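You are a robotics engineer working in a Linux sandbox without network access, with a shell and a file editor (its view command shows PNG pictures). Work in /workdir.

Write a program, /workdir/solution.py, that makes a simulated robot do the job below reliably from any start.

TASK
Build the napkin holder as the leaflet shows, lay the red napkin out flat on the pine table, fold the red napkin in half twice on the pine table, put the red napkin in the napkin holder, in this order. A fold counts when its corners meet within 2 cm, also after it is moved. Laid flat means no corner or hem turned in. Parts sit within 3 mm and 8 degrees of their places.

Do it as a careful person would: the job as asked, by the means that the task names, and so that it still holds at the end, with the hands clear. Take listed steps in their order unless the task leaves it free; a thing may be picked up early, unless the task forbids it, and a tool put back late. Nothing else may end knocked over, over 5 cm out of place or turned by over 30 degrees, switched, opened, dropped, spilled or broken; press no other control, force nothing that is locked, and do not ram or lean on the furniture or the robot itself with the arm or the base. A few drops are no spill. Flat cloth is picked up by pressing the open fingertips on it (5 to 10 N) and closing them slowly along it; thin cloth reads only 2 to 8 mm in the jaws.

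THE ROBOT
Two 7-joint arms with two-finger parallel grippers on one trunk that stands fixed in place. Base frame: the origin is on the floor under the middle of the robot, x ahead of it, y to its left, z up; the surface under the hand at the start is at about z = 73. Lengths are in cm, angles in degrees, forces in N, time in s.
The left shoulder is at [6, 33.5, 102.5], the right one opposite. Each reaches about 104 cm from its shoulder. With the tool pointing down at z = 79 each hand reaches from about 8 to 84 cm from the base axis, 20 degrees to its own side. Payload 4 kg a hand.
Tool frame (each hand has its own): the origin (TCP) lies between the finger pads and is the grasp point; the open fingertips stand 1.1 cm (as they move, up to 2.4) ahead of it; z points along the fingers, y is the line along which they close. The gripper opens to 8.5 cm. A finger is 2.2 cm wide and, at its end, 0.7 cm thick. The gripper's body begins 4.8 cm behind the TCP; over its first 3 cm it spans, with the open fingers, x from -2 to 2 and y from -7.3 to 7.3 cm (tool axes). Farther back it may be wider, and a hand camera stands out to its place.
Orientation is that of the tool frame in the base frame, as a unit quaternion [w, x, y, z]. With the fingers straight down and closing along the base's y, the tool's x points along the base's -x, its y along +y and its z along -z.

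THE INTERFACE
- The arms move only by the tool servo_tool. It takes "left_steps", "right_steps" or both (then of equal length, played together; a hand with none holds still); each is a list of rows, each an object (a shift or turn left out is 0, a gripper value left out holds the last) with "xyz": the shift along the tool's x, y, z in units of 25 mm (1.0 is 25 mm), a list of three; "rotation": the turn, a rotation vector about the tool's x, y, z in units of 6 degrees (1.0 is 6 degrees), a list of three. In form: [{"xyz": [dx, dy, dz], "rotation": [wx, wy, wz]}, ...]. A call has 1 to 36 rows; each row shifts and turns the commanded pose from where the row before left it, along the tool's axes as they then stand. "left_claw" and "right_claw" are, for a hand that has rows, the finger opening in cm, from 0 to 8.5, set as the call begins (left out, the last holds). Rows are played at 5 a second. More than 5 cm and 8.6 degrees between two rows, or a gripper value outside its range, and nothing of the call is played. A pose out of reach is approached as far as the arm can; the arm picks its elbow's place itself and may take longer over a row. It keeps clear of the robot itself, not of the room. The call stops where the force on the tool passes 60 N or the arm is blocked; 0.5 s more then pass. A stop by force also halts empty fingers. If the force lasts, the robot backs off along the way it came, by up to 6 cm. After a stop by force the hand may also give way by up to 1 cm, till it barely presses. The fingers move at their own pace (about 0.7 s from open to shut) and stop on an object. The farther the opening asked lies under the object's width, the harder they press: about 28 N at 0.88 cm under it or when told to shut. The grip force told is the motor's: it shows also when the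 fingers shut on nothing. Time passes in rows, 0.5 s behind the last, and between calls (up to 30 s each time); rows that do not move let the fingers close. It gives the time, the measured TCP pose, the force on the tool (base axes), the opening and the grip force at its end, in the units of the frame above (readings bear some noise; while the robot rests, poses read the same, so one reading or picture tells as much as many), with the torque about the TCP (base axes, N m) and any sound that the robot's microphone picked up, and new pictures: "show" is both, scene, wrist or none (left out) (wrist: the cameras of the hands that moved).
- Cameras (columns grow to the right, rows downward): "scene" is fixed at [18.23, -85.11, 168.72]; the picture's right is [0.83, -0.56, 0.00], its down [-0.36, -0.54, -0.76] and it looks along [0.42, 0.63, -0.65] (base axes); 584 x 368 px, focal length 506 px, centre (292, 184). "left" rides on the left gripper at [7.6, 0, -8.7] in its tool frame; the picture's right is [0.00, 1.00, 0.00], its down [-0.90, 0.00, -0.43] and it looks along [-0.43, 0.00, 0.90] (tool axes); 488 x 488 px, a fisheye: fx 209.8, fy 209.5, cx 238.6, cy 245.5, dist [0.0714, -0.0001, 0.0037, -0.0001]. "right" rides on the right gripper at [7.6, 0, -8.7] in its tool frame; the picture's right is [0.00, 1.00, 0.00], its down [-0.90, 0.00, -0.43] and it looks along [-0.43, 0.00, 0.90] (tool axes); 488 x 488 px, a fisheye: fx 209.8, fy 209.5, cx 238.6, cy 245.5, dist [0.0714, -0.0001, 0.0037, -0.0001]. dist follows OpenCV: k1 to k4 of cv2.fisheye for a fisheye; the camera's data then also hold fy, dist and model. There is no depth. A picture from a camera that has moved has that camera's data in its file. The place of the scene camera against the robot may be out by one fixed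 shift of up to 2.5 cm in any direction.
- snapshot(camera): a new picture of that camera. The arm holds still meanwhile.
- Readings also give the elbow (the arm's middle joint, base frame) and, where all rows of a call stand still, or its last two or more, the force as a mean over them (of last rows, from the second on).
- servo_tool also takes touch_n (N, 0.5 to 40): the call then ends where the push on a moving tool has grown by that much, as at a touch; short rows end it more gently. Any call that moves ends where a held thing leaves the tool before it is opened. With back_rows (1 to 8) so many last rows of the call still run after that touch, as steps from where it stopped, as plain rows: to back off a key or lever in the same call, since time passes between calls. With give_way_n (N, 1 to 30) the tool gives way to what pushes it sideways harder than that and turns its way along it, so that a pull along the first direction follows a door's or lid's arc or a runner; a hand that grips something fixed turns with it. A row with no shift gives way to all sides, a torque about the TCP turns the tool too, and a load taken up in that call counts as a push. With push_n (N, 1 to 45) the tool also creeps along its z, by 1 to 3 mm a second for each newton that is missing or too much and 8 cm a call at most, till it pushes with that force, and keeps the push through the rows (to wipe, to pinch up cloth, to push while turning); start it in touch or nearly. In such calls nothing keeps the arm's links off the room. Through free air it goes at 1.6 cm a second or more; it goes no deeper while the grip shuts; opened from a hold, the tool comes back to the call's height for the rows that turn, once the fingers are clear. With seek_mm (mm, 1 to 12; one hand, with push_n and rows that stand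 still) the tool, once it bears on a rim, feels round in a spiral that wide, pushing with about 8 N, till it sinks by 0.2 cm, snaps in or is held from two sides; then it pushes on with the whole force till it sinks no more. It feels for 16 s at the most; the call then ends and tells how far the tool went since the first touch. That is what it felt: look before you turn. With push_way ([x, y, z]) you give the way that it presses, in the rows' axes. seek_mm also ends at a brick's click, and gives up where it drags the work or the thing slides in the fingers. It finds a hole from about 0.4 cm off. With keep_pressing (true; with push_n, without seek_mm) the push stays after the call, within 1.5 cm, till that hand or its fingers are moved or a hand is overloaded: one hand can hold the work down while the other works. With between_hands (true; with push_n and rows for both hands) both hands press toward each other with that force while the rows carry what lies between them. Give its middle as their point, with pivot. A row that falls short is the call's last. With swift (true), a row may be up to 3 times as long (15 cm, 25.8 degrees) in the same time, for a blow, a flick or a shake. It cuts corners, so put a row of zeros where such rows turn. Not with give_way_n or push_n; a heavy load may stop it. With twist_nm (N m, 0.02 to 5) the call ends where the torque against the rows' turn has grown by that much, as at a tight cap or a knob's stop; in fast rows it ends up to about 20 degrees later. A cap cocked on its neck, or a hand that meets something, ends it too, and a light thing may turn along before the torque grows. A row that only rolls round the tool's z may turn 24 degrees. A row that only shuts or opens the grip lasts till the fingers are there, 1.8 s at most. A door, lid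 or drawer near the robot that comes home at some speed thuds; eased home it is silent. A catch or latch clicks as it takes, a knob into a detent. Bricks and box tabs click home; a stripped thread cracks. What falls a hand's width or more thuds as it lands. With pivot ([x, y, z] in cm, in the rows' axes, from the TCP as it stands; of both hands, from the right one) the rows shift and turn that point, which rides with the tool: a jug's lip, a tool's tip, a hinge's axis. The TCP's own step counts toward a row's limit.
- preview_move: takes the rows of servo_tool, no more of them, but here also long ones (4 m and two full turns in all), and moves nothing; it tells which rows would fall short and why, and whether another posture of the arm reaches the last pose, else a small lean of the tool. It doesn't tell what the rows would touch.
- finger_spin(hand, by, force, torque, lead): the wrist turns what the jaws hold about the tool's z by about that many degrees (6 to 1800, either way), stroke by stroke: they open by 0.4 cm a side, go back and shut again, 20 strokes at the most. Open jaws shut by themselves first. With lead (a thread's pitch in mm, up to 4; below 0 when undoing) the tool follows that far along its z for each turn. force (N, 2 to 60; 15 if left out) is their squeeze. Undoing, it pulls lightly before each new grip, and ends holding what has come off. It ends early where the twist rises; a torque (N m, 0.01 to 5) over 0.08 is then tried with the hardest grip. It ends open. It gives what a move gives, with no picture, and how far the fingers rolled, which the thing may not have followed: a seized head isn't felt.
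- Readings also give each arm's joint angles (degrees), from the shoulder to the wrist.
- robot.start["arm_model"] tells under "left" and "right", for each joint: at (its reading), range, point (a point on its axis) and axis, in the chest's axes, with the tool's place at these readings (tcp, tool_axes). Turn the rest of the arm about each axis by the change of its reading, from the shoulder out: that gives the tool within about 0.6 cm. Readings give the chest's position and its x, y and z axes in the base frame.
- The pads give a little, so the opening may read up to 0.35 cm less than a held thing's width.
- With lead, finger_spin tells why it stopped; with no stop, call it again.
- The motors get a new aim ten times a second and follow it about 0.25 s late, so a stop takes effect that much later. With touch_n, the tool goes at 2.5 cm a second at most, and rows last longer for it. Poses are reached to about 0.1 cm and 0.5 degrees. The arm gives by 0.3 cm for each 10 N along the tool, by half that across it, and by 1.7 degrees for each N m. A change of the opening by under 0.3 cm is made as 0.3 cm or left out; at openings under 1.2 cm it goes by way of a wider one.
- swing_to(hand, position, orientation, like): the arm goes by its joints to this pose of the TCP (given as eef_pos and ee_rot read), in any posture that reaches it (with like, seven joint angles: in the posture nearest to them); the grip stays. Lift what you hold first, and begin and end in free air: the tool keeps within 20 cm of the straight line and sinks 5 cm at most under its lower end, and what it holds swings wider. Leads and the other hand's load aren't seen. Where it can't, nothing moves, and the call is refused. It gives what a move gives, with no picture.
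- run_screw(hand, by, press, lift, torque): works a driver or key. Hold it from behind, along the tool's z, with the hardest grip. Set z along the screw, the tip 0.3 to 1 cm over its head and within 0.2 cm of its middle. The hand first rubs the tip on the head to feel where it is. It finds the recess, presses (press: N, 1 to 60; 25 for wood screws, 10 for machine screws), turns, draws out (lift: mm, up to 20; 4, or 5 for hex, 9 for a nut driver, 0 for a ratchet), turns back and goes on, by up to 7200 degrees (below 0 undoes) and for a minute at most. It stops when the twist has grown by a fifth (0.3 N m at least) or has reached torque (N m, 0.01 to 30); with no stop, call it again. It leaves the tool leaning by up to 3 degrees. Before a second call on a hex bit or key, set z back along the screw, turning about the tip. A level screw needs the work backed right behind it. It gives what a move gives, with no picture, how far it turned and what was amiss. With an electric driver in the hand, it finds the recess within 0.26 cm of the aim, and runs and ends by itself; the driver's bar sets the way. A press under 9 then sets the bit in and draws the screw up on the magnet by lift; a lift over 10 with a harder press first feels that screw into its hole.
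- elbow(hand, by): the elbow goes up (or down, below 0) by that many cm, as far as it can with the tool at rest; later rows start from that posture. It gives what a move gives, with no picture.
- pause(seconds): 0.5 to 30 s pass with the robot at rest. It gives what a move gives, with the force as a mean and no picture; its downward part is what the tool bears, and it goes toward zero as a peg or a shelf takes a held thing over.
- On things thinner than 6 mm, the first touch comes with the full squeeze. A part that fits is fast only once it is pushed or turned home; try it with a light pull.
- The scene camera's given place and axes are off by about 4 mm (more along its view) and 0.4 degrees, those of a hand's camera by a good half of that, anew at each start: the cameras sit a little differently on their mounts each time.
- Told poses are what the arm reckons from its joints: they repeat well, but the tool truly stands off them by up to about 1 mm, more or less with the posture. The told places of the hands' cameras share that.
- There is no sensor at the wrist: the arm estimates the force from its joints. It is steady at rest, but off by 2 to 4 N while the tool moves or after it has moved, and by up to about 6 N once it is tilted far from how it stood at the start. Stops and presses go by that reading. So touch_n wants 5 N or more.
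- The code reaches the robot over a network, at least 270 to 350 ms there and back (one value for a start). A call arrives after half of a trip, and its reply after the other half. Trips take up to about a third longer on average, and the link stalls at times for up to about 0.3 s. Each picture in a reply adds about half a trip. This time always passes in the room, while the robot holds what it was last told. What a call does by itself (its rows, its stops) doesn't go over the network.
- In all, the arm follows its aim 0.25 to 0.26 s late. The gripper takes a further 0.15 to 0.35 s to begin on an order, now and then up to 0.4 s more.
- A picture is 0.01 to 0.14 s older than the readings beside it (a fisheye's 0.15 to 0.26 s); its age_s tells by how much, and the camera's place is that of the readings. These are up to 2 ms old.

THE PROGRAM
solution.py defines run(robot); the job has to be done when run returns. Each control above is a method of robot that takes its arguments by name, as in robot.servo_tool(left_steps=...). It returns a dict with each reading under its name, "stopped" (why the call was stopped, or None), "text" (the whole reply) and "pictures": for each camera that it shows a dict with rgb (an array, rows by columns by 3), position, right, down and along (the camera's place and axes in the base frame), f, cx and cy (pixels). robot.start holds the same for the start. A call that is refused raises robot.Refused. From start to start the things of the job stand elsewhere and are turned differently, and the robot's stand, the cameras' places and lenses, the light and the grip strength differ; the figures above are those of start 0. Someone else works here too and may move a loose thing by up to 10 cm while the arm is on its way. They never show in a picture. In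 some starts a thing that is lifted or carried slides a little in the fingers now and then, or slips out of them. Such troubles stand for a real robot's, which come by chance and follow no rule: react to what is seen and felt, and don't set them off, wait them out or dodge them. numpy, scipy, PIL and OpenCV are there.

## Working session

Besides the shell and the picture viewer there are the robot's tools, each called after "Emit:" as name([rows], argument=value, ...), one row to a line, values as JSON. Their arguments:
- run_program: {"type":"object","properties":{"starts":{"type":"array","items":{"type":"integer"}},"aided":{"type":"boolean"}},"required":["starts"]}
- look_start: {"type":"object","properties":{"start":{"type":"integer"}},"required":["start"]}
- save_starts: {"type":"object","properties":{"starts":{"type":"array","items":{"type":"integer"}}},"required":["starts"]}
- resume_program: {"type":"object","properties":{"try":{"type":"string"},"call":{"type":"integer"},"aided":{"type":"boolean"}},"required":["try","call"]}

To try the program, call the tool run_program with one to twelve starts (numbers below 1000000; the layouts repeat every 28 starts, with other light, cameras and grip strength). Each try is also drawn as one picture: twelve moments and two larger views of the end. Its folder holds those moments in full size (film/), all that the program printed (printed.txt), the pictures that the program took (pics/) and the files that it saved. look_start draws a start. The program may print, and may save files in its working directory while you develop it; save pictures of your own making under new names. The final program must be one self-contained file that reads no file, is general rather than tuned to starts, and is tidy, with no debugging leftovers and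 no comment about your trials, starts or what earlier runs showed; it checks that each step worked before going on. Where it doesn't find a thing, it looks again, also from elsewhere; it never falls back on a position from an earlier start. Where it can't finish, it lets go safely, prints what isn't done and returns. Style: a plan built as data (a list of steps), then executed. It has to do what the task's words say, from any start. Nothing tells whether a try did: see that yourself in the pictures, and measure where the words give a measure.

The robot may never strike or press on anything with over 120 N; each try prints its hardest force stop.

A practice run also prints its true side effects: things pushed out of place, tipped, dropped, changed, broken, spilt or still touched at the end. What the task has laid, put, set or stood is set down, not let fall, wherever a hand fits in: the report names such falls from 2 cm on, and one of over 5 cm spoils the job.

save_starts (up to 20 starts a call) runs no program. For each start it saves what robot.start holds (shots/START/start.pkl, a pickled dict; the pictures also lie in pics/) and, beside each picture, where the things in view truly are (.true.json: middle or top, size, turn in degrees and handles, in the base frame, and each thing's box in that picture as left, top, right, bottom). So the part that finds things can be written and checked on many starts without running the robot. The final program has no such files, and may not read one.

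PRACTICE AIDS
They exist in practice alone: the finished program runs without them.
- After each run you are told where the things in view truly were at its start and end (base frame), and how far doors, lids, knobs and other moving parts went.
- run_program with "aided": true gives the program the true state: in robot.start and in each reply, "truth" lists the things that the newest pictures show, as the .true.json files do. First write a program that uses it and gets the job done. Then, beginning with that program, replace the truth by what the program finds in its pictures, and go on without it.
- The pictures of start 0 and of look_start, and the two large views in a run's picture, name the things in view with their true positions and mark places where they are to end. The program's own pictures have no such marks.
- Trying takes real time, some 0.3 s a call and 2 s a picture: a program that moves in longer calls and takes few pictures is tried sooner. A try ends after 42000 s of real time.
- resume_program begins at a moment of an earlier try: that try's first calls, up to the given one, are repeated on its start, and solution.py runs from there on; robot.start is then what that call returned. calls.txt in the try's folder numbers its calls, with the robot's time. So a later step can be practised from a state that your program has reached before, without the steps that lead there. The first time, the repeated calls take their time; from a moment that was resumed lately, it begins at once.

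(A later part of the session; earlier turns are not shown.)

```bash
cd /workdir; cat src/g_build.py; cat dev/dv.py dev/off.py dev/cl.py dev/lg.sh dev/show.py
```

```text
# ---------------------------------------------------------------- building the holder

PARK = {"left": (np.array([45.0, 45.0, 102.0]), attitude(10, 10, 10)),
        "right": (np.array([48.0, -35.0, 100.0]), attitude(0, 10, 0))}
LEAFLET_FOOT = 16.3
CARRY_FOOT = 83.0


def sheet(frame, xs, ys, height):
    """Points, a centimetre apart, on a surface given in a holder's axes."""
    x, y = (values.ravel() for values in np.meshgrid(np.arange(xs[0], xs[1] + 1), np.arange(ys[0], ys[1] + 1)))
    return np.c_[x, y, height(x) + 0 * x] @ turn(UP, frame.yaw).T + at(frame.middle, 0)


class Builder:
    """Finds the base and the loose parts with the right hand's camera and sets the parts in their sockets."""
    hand = "right"

    def __init__(self, rig):
        self.rig = rig
        self.holder = self.frame = None
        self.loose, self.filled, self.mistaken = [], [], []

    def goal(self, socket):
        shape = FENCE if socket in SLOTS else TREE
        yaw = self.holder.yaw + (90 if socket == "back" else 0)
        return Part(shape, self.holder.socket(socket) - SOCKET_DEPTH * UP, turn(UP, yaw))

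    def seated(self):
        return [self.goal(socket) for socket in self.filled]

    def others(self, part=None):
        return [other for other in self.loose if other is not part] + self.seated()

    def on_holder(self, part, margin=0.0):
        return np.abs(self.holder.local(part.middle)).max() < HOLDER_HALF + margin

    # ---- looking

    def find_holder(self):
        """Finds the base; the first time, opposite views of it also correct the camera's mount."""
        calibrate = self.frame is None
        for spot in ((63, -16), (63, 4), (50, -30), (75, -10), (45, -5)):
            first = self.rig.look_down(self.hand, at(spot, 107))
            holder, share = fit_holder([first], search_holder(first, spot, 26))
            if share < 0.35:
                continue
            out = bearing(self.hand, holder.middle)
            stands = ((0, -5, -90), (-2, 4, 90)) if calibrate else ((-6, -2, 0),)
            views = [self.rig.look_down(self.hand, holder.point(x, y, 100), out + yaw) for x, y, yaw in stands]
            holder, share = fit_holder([first, *views], holder, calibrate)
            if share > 0.5:
                self.rig.mounts[self.hand] = first.mount
                self.holder, self.frame = holder, self.frame or holder
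                return
        raise Trouble("the holder's base isn't to be seen")

    def holder_is_there(self, view, held=()):
        """Refines the base's place from a picture that shows it where it is expected."""
        holder, share = fit_holder([hide(view, [*self.others(), *held])], self.holder)
        dbg('holder', np.round(np.r_[holder.middle - self.holder.middle, holder.yaw - self.holder.yaw], 2), round(share, 2))
        if share > 0.55:
            self.holder = holder
        return share > 0.55

    def without_leaflet(self, view):
        pixels = np.stack(np.indices(view.clear.shape)[::-1], -1)
        spots = self.frame.local(view.on_level(pixels, TABLE_Z))
        view.clear[(spots[..., 0] > LEAFLET_FOOT) & (np.abs(spots[..., 1] + 9) < 24)] = 0
        return view

    def survey(self, shape):
        """Looks for all loose parts, from other and other places till one of this shape is among them."""
        grid = Grid(self.frame.point(-10, -18), 40, 0.4)
        spots = self.frame.local(grid.points(0))
        allowed = (spots[..., 0] > -40) & (spots[..., 0] < LEAFLET_FOOT + 1)
        for places in (((6, -20), (-4, -34), (-16, -16)), ((-12, -6), (4, 4), (-18, 10)),
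                       ((-26, -22), (-26, -42), (-8, -50)), ((8, -34), (8, -48), (-6, -26))):
            views = [self.rig.look_down(self.hand, self.frame.point(*place, 102), claw=WIDE) for place in places]
            holder, share = fit_holder(views, search_holder(views[0], self.holder.middle, 12))
            self.holder, self.loose = holder if share > 0.5 else self.holder, []
            views = [self.without_leaflet(view) for view in views]
            for kind, sockets in ((TREE, HOLES), (FENCE, SLOTS)):
                wanted = len(set(sockets) - set(self.filled))
                parts = find_parts(views, kind, grid, allowed, self.others()) if wanted else []
                self.loose += [part for part in parts
                               if all(norm(part.middle - spot) > 2 for spot in self.mistaken)][:wanted]
            dbg('survey', *[cmp(part, SPY.truth) for part in self.loose] if SPY.truth else [len(self.loose)])
            if any(part.shape is shape for part in self.loose):
                return
        raise Trouble(f"no loose {shape.name} is to be seen")

    def two_views(self, p, R):
        """Pictures from beside and from behind a tool pose, where the hand then stays."""
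        behind = p - 8 * R[:, 2] - 2 * R[:, 0]
        behind[2] = max(behind[2], 85.5)
        beside = min((behind + 9 * side * R[:, 1] for side in (-1, 1)), key=lambda q: stretch(self.hand, q, R))
        views = []
        for spot in (at(beside, behind[2]), behind):
            self.rig.travel(self.hand, spot, R, height=86.0, claw=WIDE)
            views.append(self.without_leaflet(self.rig.view(self.hand)))
        return views

    def stands_in(self, views, socket):
        """Whether the pictures show a part upright in the socket."""
        goal = self.goal(socket)
        others = [other for other in self.others() if norm(other.foot - goal.foot) > 1]
        level = fit_part(views, goal, others, LEVEL_WAYS, (2.0, 1.0))
        free = fit_part(views, level, others, blurs=(2.0, 1.0))
        dbg('stands', socket, np.round(level.foot - goal.foot, 2), round(level.match, 2), round(free.tilt), round(free.match, 2))
        tipped = free.tilt > 9 and free.match > level.match + goal.shape.doubt
        return norm(level.foot - goal.foot) < 0.7 and level.match > (0.3 if goal.shape is FENCE else 0.6) and not tipped

    # ---- choosing how to hold a part

    def obstacles(self, part=None):
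        """Points on the other parts, the base, the board under it and the leaflet behind it."""
        return np.concatenate([other.points(other.shape.corners) for other in self.others(part)] + [
            sheet(self.holder, (-13, 13), (-13, 13), lambda x: HOLDER_TOP),
            sheet(self.frame, (-15, 15), (-31, 14), lambda x: SUPPORTS[1]),
            sheet(self.frame, (17, 35), (-31, 13), lambda x: TABLE_Z + 1.37 * (x - LEAFLET_FOOT))])

    def best_pick(self, part, grip, opening, obstacles, spins=(0,), most_tilt=0, hand=hand):
        """The easiest of the ways to have the hand on a part with this grip, or None if none is in reach."""
        obstacles = obstacles[np.linalg.norm(obstacles - part.middle, axis=1) < 25]
        picks = []
        for spin in spins:
            for tilt in sorted(range(-most_tilt, most_tilt + 1), key=abs):
                pick = Pick(part, grip, opening, spin, tilt)
                p, R = pick.tool(part)
                if reachable(hand, p + 2 * UP, R):
                    room = min(gripper_gaps((obstacles - p - lift * UP) @ R, gripper_boxes(opening)).min(initial=9)
                               for lift in (0, 1.5, 3))
                    roll = abs(wrap(split_attitude(R)[0] - bearing(hand, p)))
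                    pick.cost = abs(tilt) / 2 + roll / 90 + 30 * max(0.15 - room, 0) - min(room, 1.5)
                    picks.append(pick)
                    break
        return cheapest(picks)

    def plan_fit(self, parts, socket):
        """How to take one of these upright parts, and how the hand then stands at the socket."""
        goal, plans = self.goal(socket), []
        spins, may_tilt = ((0, 180), 1) if goal.shape is FENCE else (range(0, 360, 15), 0)
        for lean in (0, 10, 20, 30, 40):
            grip = upright_grip(goal.shape, lean)
            end = self.best_pick(goal, grip, grip.width + 1.2, self.obstacles(), spins, 12 * may_tilt)
            for part, more in itertools.product(parts if end else (), (2.4, 1.4)):
                pick = self.best_pick(part, grip, grip.width + more, self.obstacles(part), spins, 24 * may_tilt)
                if pick:
                    plans.append((pick.cost + 2 * end.cost + (lean / 20) ** 2 / 2 - more / 2, pick, end))
        if not plans:
            raise Trouble(f"no {goal.shape.name} can be brought to the {socket} socket")
        return min(plans, key=lambda plan: plan[0])[1:]

    # ---- handling

    def take(self, pick):
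        """Looks closely, grips the part and lifts it. Gives the grip, or None if the part isn't in the hand."""
        rig, hand, expected = self.rig, self.hand, pick.part
        views = self.two_views(*pick.tool(expected))
        supports = (HOLDER_TOP - SOCKET_DEPTH, HOLDER_TOP) if self.on_holder(expected, 0.5) else SUPPORTS[:2]
        part = like(settle(views, expected, self.others(expected), supports), expected)
        dbg('close', cmp(part, SPY.truth) if SPY.truth else part.match)
        self.loose.remove(expected)
        if part.match < 0.5:
            self.mistaken.append(expected.middle)
            self.loose = []
            return None
        if norm(part.middle - expected.middle) > 1.5 or norm(rotation_vector(part.axes @ expected.axes.T)) > 20:
            self.loose.append(part)
            return None
        p, R = pick.tool(part)
        rig.move(hand, drawn_in(hand, p + 3.6 * UP, R), R, claw=pick.opening, step=1.5)
        rig.follow({hand: [(p + 2 * UP, R), (p, R)]}, step=0.6, touch_n=8)
        if norm(rig.place(hand) - p) < 0.4:
            rig.stay([hand], 5, claw=0)
        if pick.grip.holds(rig.opening(hand)):
            here, now = rig.pose(hand)
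            grip = Grip(pick.grip.point + (here - p) @ now * (1, 0, 1) @ pick.grip.axes.T, pick.grip.axes,
                        rig.opening(hand))
            rig.follow({hand: [(here + 2 * UP, now), (drawn_in(hand, here + 6 * UP, now), now)]}, step=2)
            if grip.holds(rig.opening(hand)):
                return grip
        self.let_go(hand, pick.opening)
        self.loose = []
        return None

    def let_go(self, hand, opening):
        self.rig.stay([hand], 4, claw=min(opening, WIDE))
        p, R = self.rig.pose(hand)
        clear = p - 2.5 * R[:, 2] + UP
        self.rig.follow({hand: [(drawn_in(hand, clear, R), R), (drawn_in(hand, clear + 4 * UP, R), R)]}, step=2)

    def bring_down(self, hand, grip, p, R, high=True):
        """Carries the held part to a pose till it bears on something; tells whether it is still held."""
        if high:
            self.rig.travel(hand, p + 4.5 * UP, R, height=p[2] + CARRY_FOOT - HOLDER_TOP)
        else:
            self.rig.travel(hand, p + 1.5 * UP, R, height=p[2] + 1.5)
        if grip.holds(self.rig.opening(hand)):
            self.rig.follow({hand: [(p + 0.9 * UP, R), (p + 0.45 * UP, R), (p + 0.1 * UP, R)]}, step=0.6, touch_n=8)
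        return grip.holds(self.rig.opening(hand))

    def level(self, grip, socket, spin, high):
        """Presses the held part flat on the base beside its socket, which undoes any slide in the fingers."""
        rig, hand, goal = self.rig, self.hand, self.goal(socket)
        inward = unit(self.holder.point(0, 0, goal.foot[2]) - goal.foot) * (6.0 if goal.shape is FENCE else 3.6)
        p, R = grip.tool(goal.spun(spin).moved(inward + SOCKET_DEPTH * UP))
        if not self.bring_down(hand, grip, p, R, high):
            return None
        rig.stay([hand], 4, push_n=12, push_way=(-UP @ R).tolist())
        rise = rig.place(hand)[2] - p[2]
        dbg('level rise', round(rise, 2))
        if not grip.holds(rig.opening(hand)):
            return None
        return Grip(grip.point + UP * np.clip(rise, -0.6, 1.2), grip.axes, grip.width)

    def insert(self, grip, socket, end):
        """Sets the held part into its socket and lets go; tells whether it went all the way down."""
        rig, hand, high = self.rig, self.hand, True
        for offset in (0.0, 0.0, 0.3, -0.3):
            width, grip = grip.width, self.level(grip, socket, end.spin, high)
            if grip is None:
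                self.let_go(hand, width + 1.2)
                return False
            view = rig.view(hand)
            high = not self.holder_is_there(view, [grip.part(end.part.shape, *view.tool)])
            rig.shift(hand, 1.2 * UP, step=1)
            if high:
                self.find_holder()
                continue
            goal = self.goal(socket).spun(end.spin)
            goal = goal.moved(offset * goal.axes[:, 0])
            ways = [edge_first(goal, grip, side, abs(end.tilt)) for side in (-1, 1)]
            way = min(ways, key=lambda way: stretch(hand, *way[0]))
            rig.follow({hand: [(way[0][0] + 0.7 * UP, way[0][1]), way[0]]}, step=1.5)
            stopped = rig.follow({hand: way[1:]}, step=0.4, swivel=4, touch_n=15)
            if not stopped:
                rig.stay([hand], 3, push_n=8, push_way=(-UP @ way[-1][1]).tolist())
            dbg('inserted', np.round(rig.place(hand) - way[-1][0], 2), stopped)
            home = not stopped and abs(rig.place(hand)[2] - way[-1][0][2]) < 0.25
            if home or not grip.holds(rig.opening(hand)):
                self.let_go(hand, width + 1.2)
                return home
            rig.shift(hand, 1.5 * UP, step=0.5)
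        self.set_down(hand, grip, end.part.shape)
        return False

    def set_down(self, hand, grip, shape, poses=None):
        """Puts the held part on the base's free middle, upright unless other poses are given."""
        spots = [self.holder.point(x, y) for x, y in ((0, 0), (-4, 4), (-4, -4), (-8, 0))]
        poses = poses or [Part(shape, spot, np.eye(3)) for spot in spots]
        spins = range(0, 360, 15) if poses[0].tilt < 45 else (0,)
        pick = cheapest(self.best_pick(pose, grip, grip.width + 1.5, self.obstacles(), spins, hand=hand) for pose in poses)
        if pick is None:
            raise Trouble(f"there is no place in reach to set the {shape.name} down")
        p, R = pick.tool(pick.part)
        if self.bring_down(hand, grip, p, R):
            self.rig.stay([hand], 4, push_n=8, push_way=(-UP @ R).tolist())
            self.loose.append(pick.part.spun(pick.spin))
        else:
            self.loose = []
        self.let_go(hand, grip.width + 2.5)

    def stand_tree(self, part):
        """Takes a lying tree from its tip's side and stands it up, or first lays it so that this can be done."""
        def pick_of(tree, lean, facing=0):
            return self.best_pick(tree, lying_tree_grip(tree, lean, facing), 5.6, self.obstacles(part))

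        pick = cheapest(pick_of(part, lean) for lean in (0, -20, -35) if part.tilt + lean < 72)
        directly = pick is not None and pick.cost < 3
        if not directly:
            pick = cheapest(pick_of(part, lean, facing) for lean in (-15, 0, 15, 30) for facing in (0, 180))
        if pick is None:
            raise Trouble("a lying tree is out of reach")
        dbg('stand tree', directly, pick.cost)
        grip = self.take(pick)
        if grip is not None:
            laid = [resting(TREE, 104, yaw, self.holder.point(-5, 0), HOLDER_TOP) for yaw in range(0, 360, 15)]
            laid = [like(tree, part.moved(0, UP * heading(tree.axes[:, 2]) - UP * heading(part.axes[:, 2])))
                    for tree in laid if (again := pick_of(tree, -35)) and again.cost < 1]
            self.set_down(self.hand, grip, TREE, None if directly else laid)

    def stand_fence(self, part):
        """Lifts a lying fence by its edges and hands it to the other hand, which stands it up."""
        rig, giver, taker = self.rig, self.hand, OTHER[self.hand]
        picks = []
        for end, facing, lean, opening in itertools.product((1, -1), (1, -1), (0, 10, -10, 20, -20), (6.0, 5.2)):
            pick = self.best_pick(part, lying_fence_grip(part, end, facing, lean), opening, self.obstacles(part))
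            if pick and self.meeting(pick.grip):
                pick.cost += abs(lean) / 10 + self.meeting(pick.grip)[0] - opening / 2
                picks.append(pick)
        if not picks:
            raise Trouble("a lying fence is out of reach")
        grip = self.take(cheapest(picks))
        if grip is None:
            return
        _, fence, second = self.meeting(grip) or self.meeting(cheapest(picks).grip)
        p, R = second.tool(fence)
        rig.travel(giver, *grip.tool(fence), height=90)
        fence = grip.part(FENCE, *rig.pose(giver))
        p, R = second.tool(fence)
        rig.travel(taker, p - 8 * R[:, 2], R, height=96, claw=3.0)
        stopped = rig.move(taker, p, R, step=0.6, touch_n=8)
        if not stopped and grip.holds(rig.opening(giver)):
            rig.stay([taker], 5, claw=0)
        if second.holds(rig.opening(taker)):
            rig.stay([giver], 4, claw=6.5)
            here, now = rig.pose(giver)
            rig.follow({giver: [(here - 8 * now[:, 2], now), PARK[giver]]})
            self.set_down(taker, second, FENCE)
            rig.travel(taker, *PARK[taker], height=92)
            return
        self.let_go(taker, 3.0)
        rig.travel(taker, *PARK[taker], height=96)
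        self.set_down(giver, grip, FENCE, [resting(FENCE, tilt, yaw, self.holder.middle, HOLDER_TOP)
                                           for tilt in (97 * np.sign(-grip.axes[1, 2]),) for yaw in range(0, 360, 15)])

    def meeting(self, grip):
        """The cost and the fence's pose at which the hands can best meet on it, and the second hand's grip."""
        first = upright_grip(FENCE, 30, along=-1.6)
        spin = turn(UP, 0 if grip.point[0] > 0 else 180)
        second = Grip(spin @ first.point, spin @ first.axes, first.width)
        meetings = []
        for yaw, roll in itertools.product(range(0, 360, 20), (-75, -60, -45, 45, 60, 75)):
            fence = Part(FENCE, self.holder.point(-6, 0, 88) * (1, 0.5, 1), turn(UP, yaw) @ turn((1, 0, 0), roll))
            tools = {self.hand: grip.tool(fence), OTHER[self.hand]: second.tool(fence)}
            apart = wrist_of(*tools["left"])[1] - wrist_of(*tools["right"])[1]
            if apart > 20 and all(reachable(hand, p, R, 68) and R[2, 2] < -0.2 and R[2, 0] > -0.4
                                  for hand, (p, R) in tools.items()):
                rolls = [abs(wrap(split_attitude(R)[0] - bearing(hand, p))) for hand, (p, R) in tools.items()]
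                meetings.append((max(rolls) / 60 - apart / 20, fence, second))
        return min(meetings, key=lambda meeting: meeting[0], default=None)

    def fill(self, socket):
        """Sets a part in the socket, looking for the parts anew whenever something goes amiss."""
        shape = self.goal(socket).shape
        for _ in range(12):
            if not any(part.shape is shape for part in self.loose):
                self.survey(shape)
            parts = [part for part in self.loose if part.shape is shape]
            parts = [part for part in parts if self.on_holder(part)] or parts
            upright = [part for part in parts if part.tilt < 45]
            if not upright:
                (self.stand_fence if shape is FENCE else self.stand_tree)(parts[0])
                continue
            pick, end = self.plan_fit(upright, socket)
            dbg(socket, 'lean', round(norm(split_attitude(pick.grip.axes)[1])), round(pick.opening, 1), pick.spin, pick.tilt, end.spin, end.tilt)
            grip = self.take(pick)
            if grip is None:
                continue
            if self.insert(grip, socket, end):
                views = self.two_views(*grip.tool(self.goal(socket).spun(end.spin)))
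                self.holder = fit_holder(views, self.holder)[0]
                if self.stands_in(views, socket):
                    self.filled.append(socket)
                    self.mistaken = []
                    return
            self.loose = []
        raise Trouble(f"no {shape.name} goes into the {socket} socket")


def cheapest(picks):
    return min(filter(None, picks), key=lambda pick: pick.cost, default=None)
# development helpers: loads the sources, logs every call to log.txt
import glob, time, pickle
for _f in sorted(glob.glob('/workdir/src/*.py')): exec(compile(open(_f).read(),_f,'exec'))
class Spy:
    def __init__(s,robot):
        s._r=robot; s.start=robot.start; s.Refused=robot.Refused; s.truth=robot.start.get('truth'); s.n=0; s.t0=time.time(); s.f=open('log.txt','w')
    def say(s,*a): print(*a,file=s.f,flush=True)
    def things(s,name): return [t for t in s.truth or [] if name in t['name']]
    def nap(s): return s.things('red napkin')[0]
    def corners(s): return np.array(s.nap()['own_corners'])
    def __getattr__(s,name):
        def f(**kw):
            r=getattr(s._r,name)(**kw); s.n+=1
            if r.get('truth'):
                names={t['name'] for t in r['truth']}
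                s.truth=r['truth']+[t for t in s.truth or [] if t['name'] not in names]
            hs=[h for h in HANDS if h+'_steps' in kw or kw.get('hand')==h]
            o={k:(len(v) if k.endswith('steps') else np.round(v,2).tolist() if not isinstance(v,(str,bool)) else v) for k,v in kw.items()}
            if 'clock' in r:
                s.say(s.n,name[:5],o,'t',r['clock'],'real',round(time.time()-s.t0),(r['stopped'] or '')[:90],*[f"| {h[0]} {r[h+'_eef_pos']} w {r[h+'_width']} g {r[h+'_grip_force']} F {r[h+'_contact_force']} j {np.round(r[h+'_joint angles']).astype(int).tolist()}" for h in hs],*['## '+l[:200] for l in r['text'].split('\n') if not l.startswith(('clock','left_','right_','chest','left joints allow','right joints allow','stopped in row'))])
            else: s.say(s.n,name,o,r['text'][:200])
            if r['pictures']:
                s.last=r['pictures']
                for c,p in r['pictures'].items():
                    if c!='scene' and 'left_eef_pos' in r:
                        w,x,y,z=r[c+'_ee_rot']; p['tool']=(np.array(r[c+'_eef_pos']),Rotation.from_quat([x,y,z,w]).as_matrix()); p['opening']=r[c+'_width']
                pickle.dump((r['pictures'],r.get('truth')),open(f'pic_{s.n:03d}.pkl','wb'))
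            return r
        return f
def shot(spy,cam='scene',tag=''):
    r=spy.snapshot(camera=cam)
    if spy.things('red napkin'):
        c=spy.corners(); d=lambda a,b:round(norm(c[a]-c[b]),1)
        print(spy.n,tag,c.tolist(),spy.nap()['lies_open'],'top',spy.nap()['top_z'],'sides',d(0,1),d(1,2),d(2,3),d(3,0),'diag',d(0,2),d(1,3))
    return r['pictures'][cam]
SPY=None
def dbg(*a):
    if SPY: SPY.say('   >>',*a)
# offline helpers
exec(open('/workdir/dev/dv.py').read())
import sys; sys.path.insert(0,'/workdir')
from montage import montage
def load(run,n):
    d=sorted(glob.glob(f'/workdir/runs/*{run}'))[-1]
    return pickle.load(open(f'{d}/pic_{n:03d}.pkl','rb'))
def named(t,name): return [x for x in t if name in x['name'] and 'centre' in x and 'leaflet' not in x['name']]
def bgr(a): return np.clip(a,0,255).astype(np.uint8)[...,::-1].copy()
STARTS=[2,5,6,7,8,13,16,20,22,25,26,27]

CAM=np.array([[0,1,0],[-0.903,0,-0.43],[-0.43,0,0.903]]).T
def mkview(pic,opening=8.5,mount=np.zeros(6)):
    told=np.column_stack([pic[k] for k in ("right","down","along")]); R=told@CAM.T
    return View(pic,pic.get('tool',(np.array(pic['position'])-R@[7.6,0,-8.7],R)),pic.get('opening',opening),mount)
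def centre(p): return p.points([0,0,2.1 if p.shape is FENCE else 3.2])
def cmp(p,t):
    ts=named(t,p.shape.name); b=min(ts,key=lambda x:norm(centre(p)-x['centre']))
    dy=wrap(heading(p.axes[:,0])-b['yaw'],180) if p.shape is FENCE else 0
    return f"{np.round(centre(p)-b['centre'],1).tolist()} y{dy:.0f} t{p.tilt:.0f}/{b['tilt']} m{p.match:.2f}"
def overlay(v,parts):
    im=cv2.resize(bgr(v.rgb),None,fx=2,fy=2)
    for p in parts:
        s=cv2.resize(silhouette(v,p,np.zeros(2,int),np.array([488,488])),None,fx=2,fy=2)
        cs,_=cv2.findContours((s>0.5).astype(np.uint8),cv2.RETR_LIST,cv2.CHAIN_APPROX_NONE); cv2.drawContours(im,cs,-1,(255,0,255),1)
    return im
exec(open('/workdir/dev/dv.py').read())
def pinch(rig,h,g,R,w=3.5,F=7,steps=(0,),z0=73.0):
    z=R[:,2]; lean=np.arccos(min(1,-z[2]))
    tip=at(g,z0+1.1*np.sin(lean))
    p=tip-z*2.25
    rig.move(h,p+[0,0,7],R,claw=w)
    rig.move(h,p+[0,0,0.8],R,step=2)
    rig.stay([h],5,push_n=F,push_way=(R.T@-UP).tolist())
    a=rig.place(h)
    for s in steps: rig.stay([h],4,push_n=F,claw=s,push_way=(R.T@-UP).tolist())
    print('pinch',h,'off',np.round(a-p,2),np.round(rig.place(h)-p,2),'w',rig.opening(h))
    rig.shift(h,[0,0,1.5],step=1)
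def radial(h,p,least=0):
    b=bearing(h,p); return lean_to_reach(h,p,b,b,least)
def top(pic,mid,half=24,cell=0.1,z=73.1):
    v=View(pic); return v.sample(v.rgb,Grid(mid,half,cell).points(z)).astype(np.uint8)[::-1,::-1,::-1].copy()
def look(spy,rig,tag,mid=(55,31)):
    rig.follow({'left':[([mid[0]-9,mid[1],100],attitude(0,20))],'right':[([45,-15,100],attitude(20,10))]},claws={'left':8.5})
    cv2.imwrite(f'top_{spy.n+1:03d}.png',top(shot(spy,'left',tag),mid))
#!/bin/bash
# lg.sh RUN [from] [to]: compact log
d=$(ls -d /workdir/runs/*$1* | tail -1)
sed -e 's/ j \[[^]]*\]//g' -e "s/'//g" -e 's/ real [0-9]*//' -e 's/_steps//g' -e 's/servo //' -e 's/push_way: \[[^]]*\],\? \?//' $d/log.txt | grep -v snapshot | awk -v a=${2:-0} -v b=${3:-9999} '{ if ($1+0>0) n=$1; if (n>=a && n<=b) print }' | cut -c1-${W:-190}
# show.py RUN|last cols scale n1 n2 ... : montage of the pictures of those calls
import sys,glob,pickle,cv2,numpy as np
sys.path.insert(0,'/workdir'); from montage import montage
run=sorted(glob.glob('/workdir/runs/*'+(sys.argv[1] if sys.argv[1]!='last' else '')+'*'))[-1]
cols=int(sys.argv[2]); sc=float(sys.argv[3]); ims=[]
fs=sorted(glob.glob(run+'/pic_*.pkl'))
want=sys.argv[4:]
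for f in fs:
    n=int(f[-7:-4])
    if want and not any((int(w.split('-')[0])<=n<=int(w.split('-')[-1])) for w in want): continue
    for c,p in pickle.load(open(f,'rb'))[0].items():
        i=cv2.resize(p['rgb'][...,::-1],None,fx=sc,fy=sc,interpolation=cv2.INTER_AREA if sc<1 else cv2.INTER_CUBIC); cv2.putText(i,f'{n} {c}',(3,14),0,0.5,(0,255,255),1); ims.append(i)
cv2.imwrite('/workdir/v/a.png',montage(ims,cols)); print(run,len(ims))
```

```bash
cd /workdir; grep -n -B3 -A3 'holder \[0. 0. 0.\]' runs/020_start0/log.txt | cut -c1-150 | head -30;  grep -n -B2 'holder \[0. 0. 0.\]' runs/020_start5/log.txt | grep snap | cut -c1-50; cat src/e_parts.py
```

```text
195-156 servo {'push_n': 12, 'push_way': [-0.17, 0.0, 0.98], 'right_steps': 4} t 313.4 real 362  | r [60.66, -13.29, 79.45] w 3.15 g 27.8 F [-4.2, -1.
196-   >> level rise -0.03
197-157 snapshot {'camera': 'right'} taken
198:   >> holder [0. 0. 0.] 0.0
199-158 servo {'right_steps': 2} t 315.2 real 365  | r [60.63, -13.28, 79.89] w 3.15 g 28.0 F [-1.4, 0.7, -3.0] j [3, 49, -28, 88, 34, 41, -25]
200-159 servo {'right_steps': 6} t 317.2 real 367  | r [58.19, -17.44, 96.51] w 3.15 g 27.9 F [-0.6, 0.4, -2.5] j [-7, 31, -37, 90, 24, 52, -19]
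201-160 snapshot {'camera': 'right'} taken
--
206-165 servo {'push_n': 12, 'push_way': [-0.17, 0.0, 0.98], 'right_steps': 4} t 326.6 real 379  | r [60.69, -13.15, 79.44] w 3.15 g 27.8 F [-6.1, -2.
207-   >> level rise -0.01
208-166 snapshot {'camera': 'right'} taken
209:   >> holder [0. 0. 0.] 0.0
210-167 servo {'right_steps': 2} t 329.1 real 383  | r [60.59, -13.11, 79.8] w 3.15 g 27.7 F [-0.3, 0.7, -2.8] j [4, 50, -28, 87, 33, 42, -24]
211-168 servo {'right_steps': 6} t 331.3 real 385  | r [58.14, -17.42, 96.51] w 3.15 g 27.6 F [0.0, 0.0, -2.3] j [-7, 30, -36, 90, 24, 52, -19]
212-169 snapshot {'camera': 'right'} taken
--
217-174 servo {'push_n': 12, 'push_way': [-0.17, 0.0, 0.98], 'right_steps': 4} t 340.4 real 397  | r [60.66, -13.17, 79.43] w 3.15 g 27.8 F [-5.1, -1.
218-   >> level rise -0.01
219-175 snapshot {'camera': 'right'} taken
220:   >> holder [0. 0. 0.] 0.0
221-176 servo {'right_steps': 2} t 342.2 real 401  | r [60.62, -13.26, 79.85] w 3.15 g 27.9 F [-0.2, 1.3, -2.6] j [4, 49, -27, 88, 33, 40, -25]
222-177 servo {'right_steps': 6} t 345.0 real 404  | r [58.32, -17.34, 96.43] w 3.15 g 28.4 F [-1.5, 0.7, -1.7] j [-6, 31, -36, 89, 24, 52, -18]
223-178 snapshot {'camera': 'right'} taken
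--
228-183 servo {'push_n': 12, 'push_way': [-0.17, 0.0, 0.98], 'right_steps': 4} t 354.6 real 416  | r [60.65, -13.22, 79.42] w 3.12 g 27.7 F [-3.9, -1.
229-   >> level rise -0.01
230-184 snapshot {'camera': 'right'} taken
231:   >> holder [0. 0. 0.] 0.0
232-185 servo {'right_steps': 2} t 357.1 real 419  | r [60.62, -13.22, 79.84] w 3.12 g 27.9 F [-0.2, -0.3, -2.5] j [4, 49, -27, 88, 32, 40, -24]
233-186 servo {'right_steps': 6} t 359.1 real 422  | r [58.19, -17.32, 96.51] w 3.12 g 28.0 F [-0.6, 0.6, -1.6] j [-6, 30, -35, 89, 24, 52, -18]
190-155 snapshot {'camera': 'right'} taken
201-164 snapshot {'camera': 'right'} taken
212-173 snapshot {'camera': 'right'} taken
281-230 snapshot {'camera': 'right'} taken


# ---------------------------------------------------------------- finding fences and trees

SUPPORTS = (TABLE_Z, 74.2, HOLDER_TOP)
LEVEL_WAYS = np.eye(6)[[0, 1, 5]]


def block(x, y, z):
    return np.array(list(itertools.product(x, y, z)), float)


def frustum(*levels):
    return np.array([at(radius * toward(angle), z) for z, radius in levels for angle in range(0, 360, 20)])


@dataclass(eq=False)
class Shape:
    """A part as convex pieces (corners, whether it has the part's colour), z up from the middle of its foot."""
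    name: str
    colour: str
    pieces: list
    rests: list
    doubt: float

    @cached_property
    def corners(self):
        return np.concatenate([corners for corners, _ in self.pieces])

    @cached_property
    def body(self):
        """Points spread through the coloured pieces."""
        random = np.random.default_rng(0)
        return np.concatenate([random.dirichlet(np.full(len(corners), 0.4), 80 // len(self.pieces)) @ corners
                               for corners, coloured in self.pieces if coloured])


FENCE = Shape("fence", "white",
              [(block((x, x + 2.5), (-0.7, 0.7), (0, 1)), True) for x in (-5, -2.5, 0, 2.5)]
              + [(block((x, x + 4.5), (-0.2, 0.2), (2.6, 3.15)), True) for x in (-4.5, 0)]
              + [(np.r_[block((x - 0.43, x + 0.43), (-0.35, 0.35), (1, 3.65)), block([x], (-0.35, 0.35), [4.2])], True)
                 for x in np.arange(-4.5, 5, 1.5)],
              rests=[(0, range(0, 180, 10)), (97, range(0, 360, 15))], doubt=0.025)
TREE = Shape("tree", "green",
             [(frustum((0, 1.2), (2.2, 1.2)), False), (frustum((2.2, 1.6), (3.5, 0.98)), True),
              (frustum((3.5, 1.27), (4.7, 0.66)), True), (frustum((4.7, 0.93), (5.8, 0.32)), True),
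              (frustum((5.8, 0.32), (6.4, 0.02)), False)],
             rests=[(0, [0]), (104, range(0, 360, 30))], doubt=0.08)


@dataclass(eq=False)
class Part:
    shape: Shape
    foot: np.ndarray
    axes: np.ndarray
    match: float = 0.0

    def points(self, local):
        return np.asarray(local) @ self.axes.T + self.foot

    @property
    def middle(self):
        return self.points(self.shape.body.mean(0))

    @property
    def bottom(self):
        return self.points(self.shape.corners)[:, 2].min()

    @property
    def tilt(self):
        return float(np.degrees(np.arccos(np.clip(self.axes[2, 2], -1, 1))))

    def spun(self, angle):
        """The same part with its own axes turned about its z."""
        return Part(self.shape, self.foot, self.axes @ turn(UP, angle), self.match)

    def moved(self, shift, spin=np.zeros(3)):
        """The part shifted, and turned about its middle by a rotation vector."""
        R = rotation(spin)
        return Part(self.shape, self.middle + shift + R @ (self.foot - self.middle), R @ self.axes)


def resting(shape, tilt, yaw, middle, support):
    part = Part(shape, np.zeros(3), turn(UP, yaw) @ turn((1, 0, 0), tilt))
    return part.moved(at(np.asarray(middle)[:2] - part.middle[:2], support - part.bottom))


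def silhouette(view, part, corner, size):
    """The part's coloured area as the camera would see it, in a window of the picture."""
    canvas = np.zeros(size[::-1] * 3, np.uint8)
    corners = part.points(part.shape.corners)
    pixels = np.rint(((view.project(corners) - corner) * 3 + 1) * 16).astype(np.int32)
    ends = np.cumsum([len(piece) for piece, _ in part.shape.pieces])
    pieces = zip(np.split(pixels, ends), np.split(corners, ends), part.shape.pieces)
    for outline, _, (_, coloured) in sorted(pieces, key=lambda piece: -norm(piece[1].mean(0) - view.origin)):
        cv2.fillConvexPoly(canvas, cv2.convexHull(outline), 255 * coloured, shift=4)
    return cv2.resize(canvas, size, interpolation=cv2.INTER_AREA).astype(np.float32) / 255


def hide(view, parts):
    """Takes these parts out of what the picture is trusted to show."""
    size = np.array(view.clear.shape[::-1])
    for part in parts:
        view.clear[cv2.dilate(silhouette(view, part, np.zeros(2), size), disc(4)) > 0.5] = 0
    return view


class Window:
    """The piece of a picture round a part, without what other parts explain."""

    def __init__(self, view, part, others):
        pixels = view.project(part.points(part.shape.corners))
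        limit = np.array(view.rgb.shape[1::-1])
        self.view, self.corner = view, np.clip(pixels.min(0) - 14, 0, limit - 4).astype(int)
        self.size = np.clip(pixels.max(0) + 14, self.corner + 4, limit).astype(int) - self.corner
        crop = np.s_[self.corner[1]:self.corner[1] + self.size[1], self.corner[0]:self.corner[0] + self.size[0]]
        self.seen, self.weight = getattr(view, part.shape.colour)[crop], view.clear[crop].copy()
        for other in others:
            if norm(other.middle - part.middle) < 15:
                self.weight *= 1 - cv2.dilate(self.draw(other), disc(1))

    def draw(self, part):
        return silhouette(self.view, part, self.corner, self.size)

    def misses(self, part, blur):
        return cv2.GaussianBlur((self.draw(part) - self.seen) * self.weight, (0, 0), blur).ravel()

    def overlap(self, part):
        """The area that drawing and picture share, and that either covers, close round the part."""
        drawn = self.draw(part)
        near = cv2.dilate(drawn, disc(5)) * self.weight
        return np.array([np.sum(np.minimum(drawn, self.seen) * near), np.sum(np.maximum(drawn, self.seen) * near)])


def fit_part(views, part, others=(), ways=np.eye(6), blurs=(4.0, 2.0, 1.0)):
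    """Shifts and turns a part, along `ways` only, till its outline matches the pictures."""
    nudges = np.asarray(ways) * (0.1, 0.1, 0.1, 2, 2, 2)
    for blur in blurs:
        windows = [Window(view, part, others) for view in views]

        def misses(candidate):
            return np.concatenate([window.misses(candidate, blur) for window in windows])

        for _ in range(5):
            now = misses(part)
            slopes = np.array([misses(part.moved(nudge[:3], nudge[3:])) - now for nudge in nudges])
            step = np.linalg.solve(slopes @ slopes.T + np.eye(len(nudges)) * 0.2 / blur, -slopes @ now)
            trials = [part.moved(*np.split(step @ nudges * scale, 2)) for scale in (1.0, 2.0)]
            costs = [np.sum(misses(trial) ** 2) for trial in trials]
            if min(costs) > 0.998 * np.sum(now ** 2):
                break
            part = trials[int(np.argmin(costs))]
    shared, covered = sum(Window(view, part, others).overlap(part) for view in views)
    return Part(part.shape, part.foot, part.axes, float(shared / (covered + 30)))


def guesses(views, shape, grid, allowed):
    """Resting poses at which the part's colour fills its body in all pictures, best first."""
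    levels, rim = np.arange(TABLE_Z + 0.3, 82.0, 0.6), 24
    volume = []
    for z in levels:
        points = grid.points(z)
        seen, clear = ([view.sample(getattr(view, key), points) for view in views] for key in (shape.colour, "clear"))
        least = np.min(np.where(np.array(clear) > 0.5, seen, 1.0), 0) * np.minimum(np.sum(clear, 0) / 2, 1)
        volume.append(np.pad(least.astype(np.float32), rim))

    def mean_at(points):
        cells = np.rint(np.c_[(points[:, 2] - levels[0]) / 0.6, points[:, :2] / grid.cell + rim]).astype(int)
        return sum(volume[k][i:i + grid.shape[0], j:j + grid.shape[1]] for k, i, j in cells) / len(cells)

    found = []
    for tilt, yaws in shape.rests:
        scores, poses = [], list(itertools.product(yaws, SUPPORTS))
        for yaw, support in poses:
            body = resting(shape, tilt, 0, (0, 0), support).points(shape.body)
            half = np.abs(body[:, :2]).max(0) + 1.1
            ring = [at(half * toward(a)[:2] / np.abs(toward(a)).max(), body[:, 2].mean()) for a in range(0, 360, 12)]
            scores.append(mean_at(body @ turn(UP, yaw).T) - 0.8 * mean_at(ring @ turn(UP, yaw).T))
        best, which = np.max(scores, 0) * allowed, np.argmax(scores, 0)
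        for cell in np.argwhere((best == ndimage.maximum_filter(best, 7)) & (best > 0.12)):
            yaw, support = poses[which[tuple(cell)]]
            found.append((best[tuple(cell)], resting(shape, tilt, yaw, grid.xy(cell), support)))
    return [part for _, part in sorted(found, key=lambda item: -item[0])]


def settle(views, part, others=(), supports=SUPPORTS):
    """The best fit near a part's pose: at rest on a level surface, unless a free pose matches clearly better."""
    shape = part.shape

    def level_fit(tilt, yaw, support):
        return fit_part(views, resting(shape, tilt, yaw, part.middle, support), others, LEVEL_WAYS)

    lying = shape.rests[1][0]
    yaw = heading(part.axes[:, 2]) + 90 if part.tilt > 45 else heading(part.axes[:, 0])
    fits = [level_fit(lying if part.tilt > 45 else 0, yaw, support) for support in supports]
    if max(fit.match for fit in fits) < 0.8:
        turns = (0, 180) if shape is FENCE else (0, 120, 240)
        poses = [(0, yaw)] + [(lying, yaw + more) for more in turns]
        fits += [level_fit(*pose, support) for pose in poses for support in supports]
    level = max(fits, key=lambda fit: fit.match)
    free = fit_part(views, level, others, blurs=(2.0, 1.0))
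    tipped = abs(free.tilt - level.tilt) > 3 and TABLE_Z - 0.6 < free.bottom < HOLDER_TOP + 0.6
    return free if tipped and free.match > level.match + shape.doubt else level


def find_parts(views, shape, grid, allowed, known=()):
    """The parts of that shape which the pictures show within the allowed cells, the clearest first."""
    starts = guesses(views, shape, grid, allowed)[:14]
    fits = [fit_part(views, start, known, LEVEL_WAYS, (2.5, 1.2)) for start in starts]
    parts = []
    for fit in sorted(fits, key=lambda fit: -fit.match):
        others = [*parts, *known]
        if fit.match > 0.35 and all(norm(fit.middle - other.middle) > 1.6 for other in others):
            fit = settle(views, fit, others)
            if fit.match > 0.5:
                parts.append(fit)
    return sorted(parts, key=lambda part: -part.match)
```

```bash
cd /workdir; python dev/show.py 020_start0 3 1 157 160 162; cp v/a.png v/b.png; python dev/show.py 020_start5 3 0.8 155 228-245
```

```text
/workdir/runs/020_start0 3
/workdir/runs/020_start5 9
```

View /workdir/v/b.png

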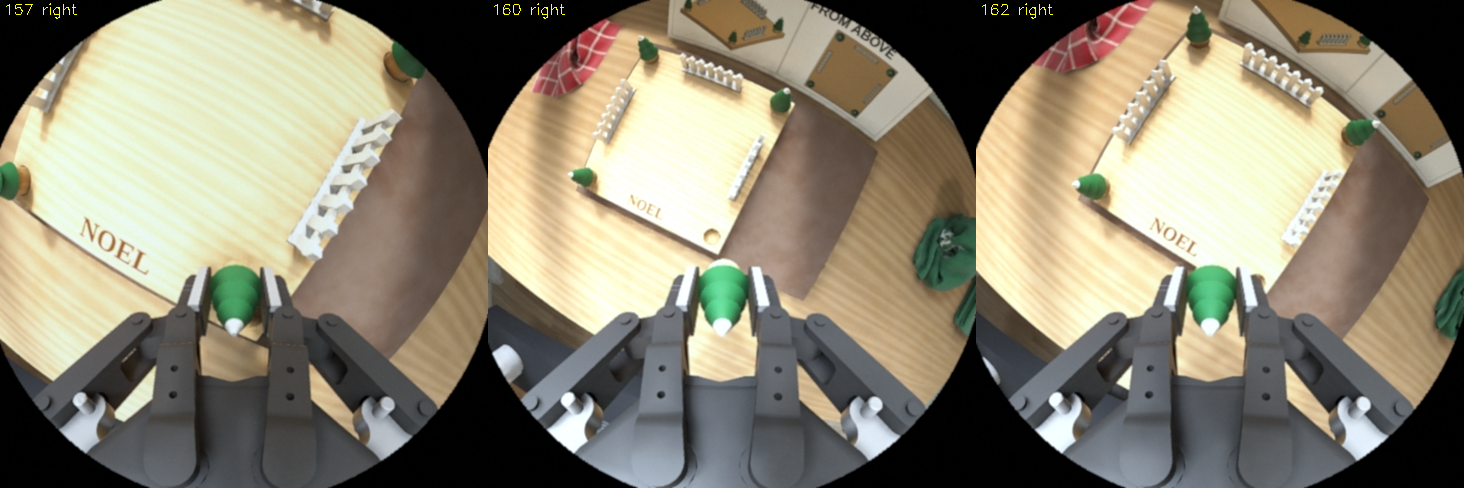

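View /workdir/v/a.png

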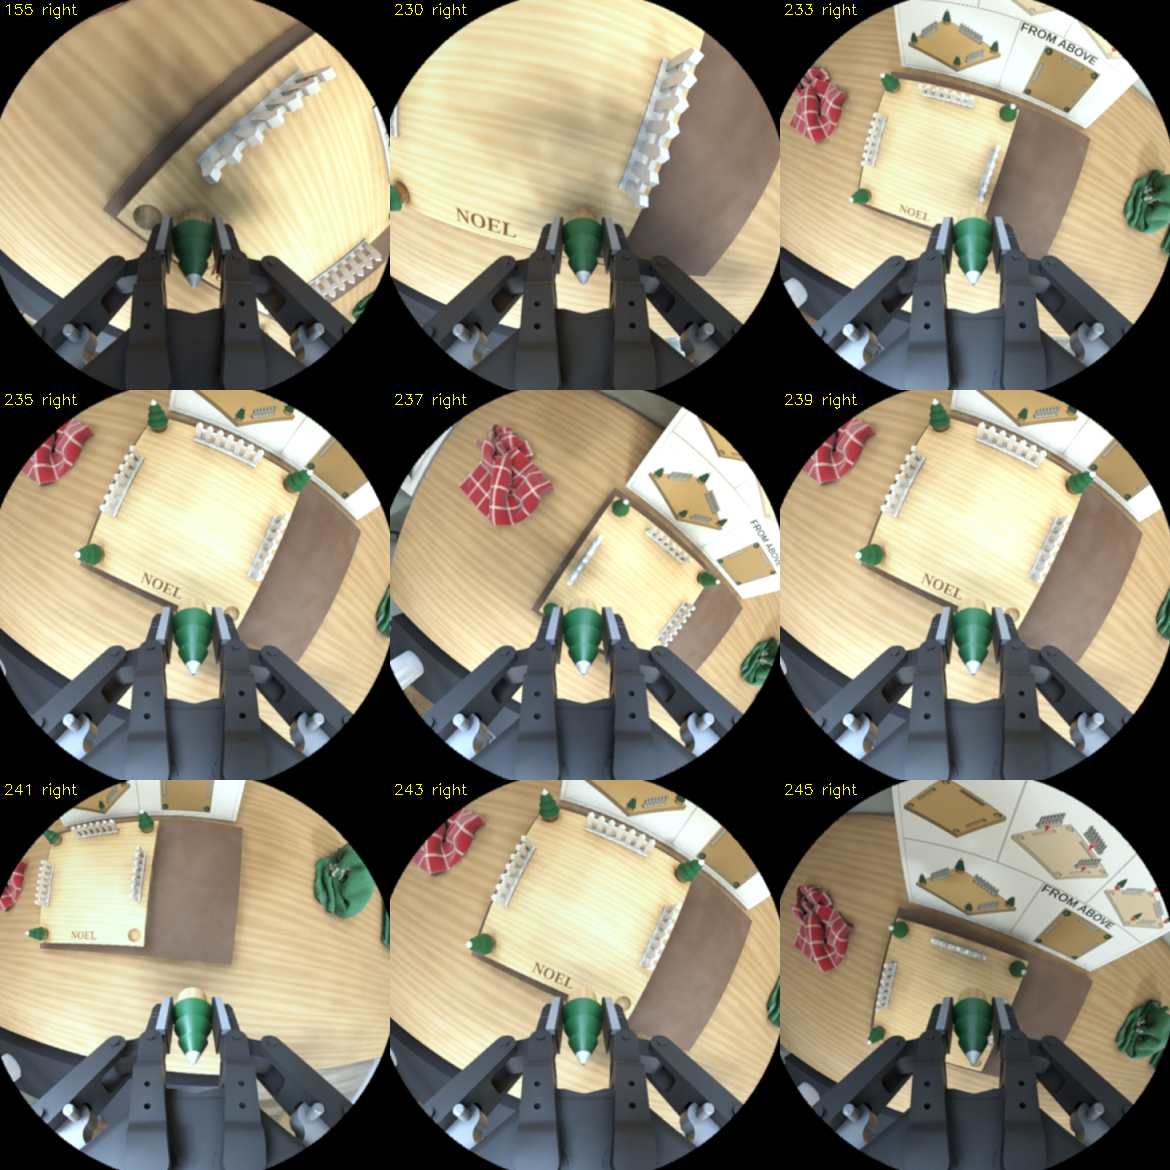

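```bash
cd /workdir; for s in 0 5 22; do ls -l --time-style=full-iso runs/020_start$s/ | grep -E 'pic_00[0-9]|log.txt' | awk '{print $7,$9}' | sed -n '1,2p'; tail -2 runs/020_start$s/log.txt | cut -c1-120; done; du -sh runs; df -h /workdir | tail -1; grep -n "fit_holder\|search_holder\|seen_edges" src/*.py dev/*.py | cut -c1-160
```

```text
15:50:36.945547818 log.txt
15:25:11.734408340 pic_003.pkl
783 servo {'right_steps': 18} t 1350.6 real 1530  | r [58.95, -6.94, 94.46] w 5.67 g 0.1 F [-0.1, 1.3, -2.8] j [10, 36, 
784 snapshot {'camera': 'right'} taken
15:34:52.221590244 log.txt
15:25:12.028571417 pic_003.pkl
252 servo {'right_steps': 2} t 499.8 real 585  | r [50.63, -10.12, 94.45] w 3.08 g 38.0 F [1.1, 1.2, -2.7] j [-15, 69, -
253 snapshot {'camera': 'right'} taken
15:37:46.961582397 log.txt
15:25:11.659500656 pic_003.pkl
326 servo {'right_steps': 5} t 643.9 real 760  | r [59.64, -13.55, 94.6] w 8.48 g 0.1 F [0.0, 0.6, -0.6] j [-14, 46, -64
327 snapshot {'camera': 'right'} taken
912M	runs
/dev/vda        252G  2.4G   79G   3% /
src/d_holder.py:59:def search_holder(view, around, reach):
src/d_holder.py:77:def seen_edges(view, holder, reach):
src/d_holder.py:89:def fit_holder(views, holder, calibrate=False):
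src/d_holder.py:102:        seen = [seen_edges(view, Holder(x[:2], x[2]), reach) for view in views]
src/g_build.py:47:            holder, share = fit_holder([first], search_holder(first, spot, 26))
src/g_build.py:53:            holder, share = fit_holder([first, *views], holder, calibrate)
src/g_build.py:62:        holder, share = fit_holder([hide(view, [*self.others(), *held])], self.holder)
src/g_build.py:82:            holder, share = fit_holder(views, search_holder(views[0], self.holder.middle, 12))
src/g_build.py:356:                self.holder = fit_holder(views, self.holder)[0]
dev/t_held.py:4:    fit_holder(vs,search_holder(vs[0],(67,-6),18),True); m=vs[0].mount
dev/t_holder.py:6:    h=search_holder(vs[0],(67,-6),18)
dev/t_holder.py:7:    h1,q1=fit_holder(vs[:1],h)
dev/t_holder.py:8:    h2,q2=fit_holder(vs,h1,True)
dev/t_holder.py:12:    print('   ',[np.round(np.r_[(r:=fit_holder([v],h2))[0].middle-h2.middle,r[0].yaw-h2.yaw,r[1]],2).tolist() for v in vs])
dev/t_parts.py:8:    h,_=fit_holder(vs[:1],search_holder(vs[0],(67,-6),18))
```

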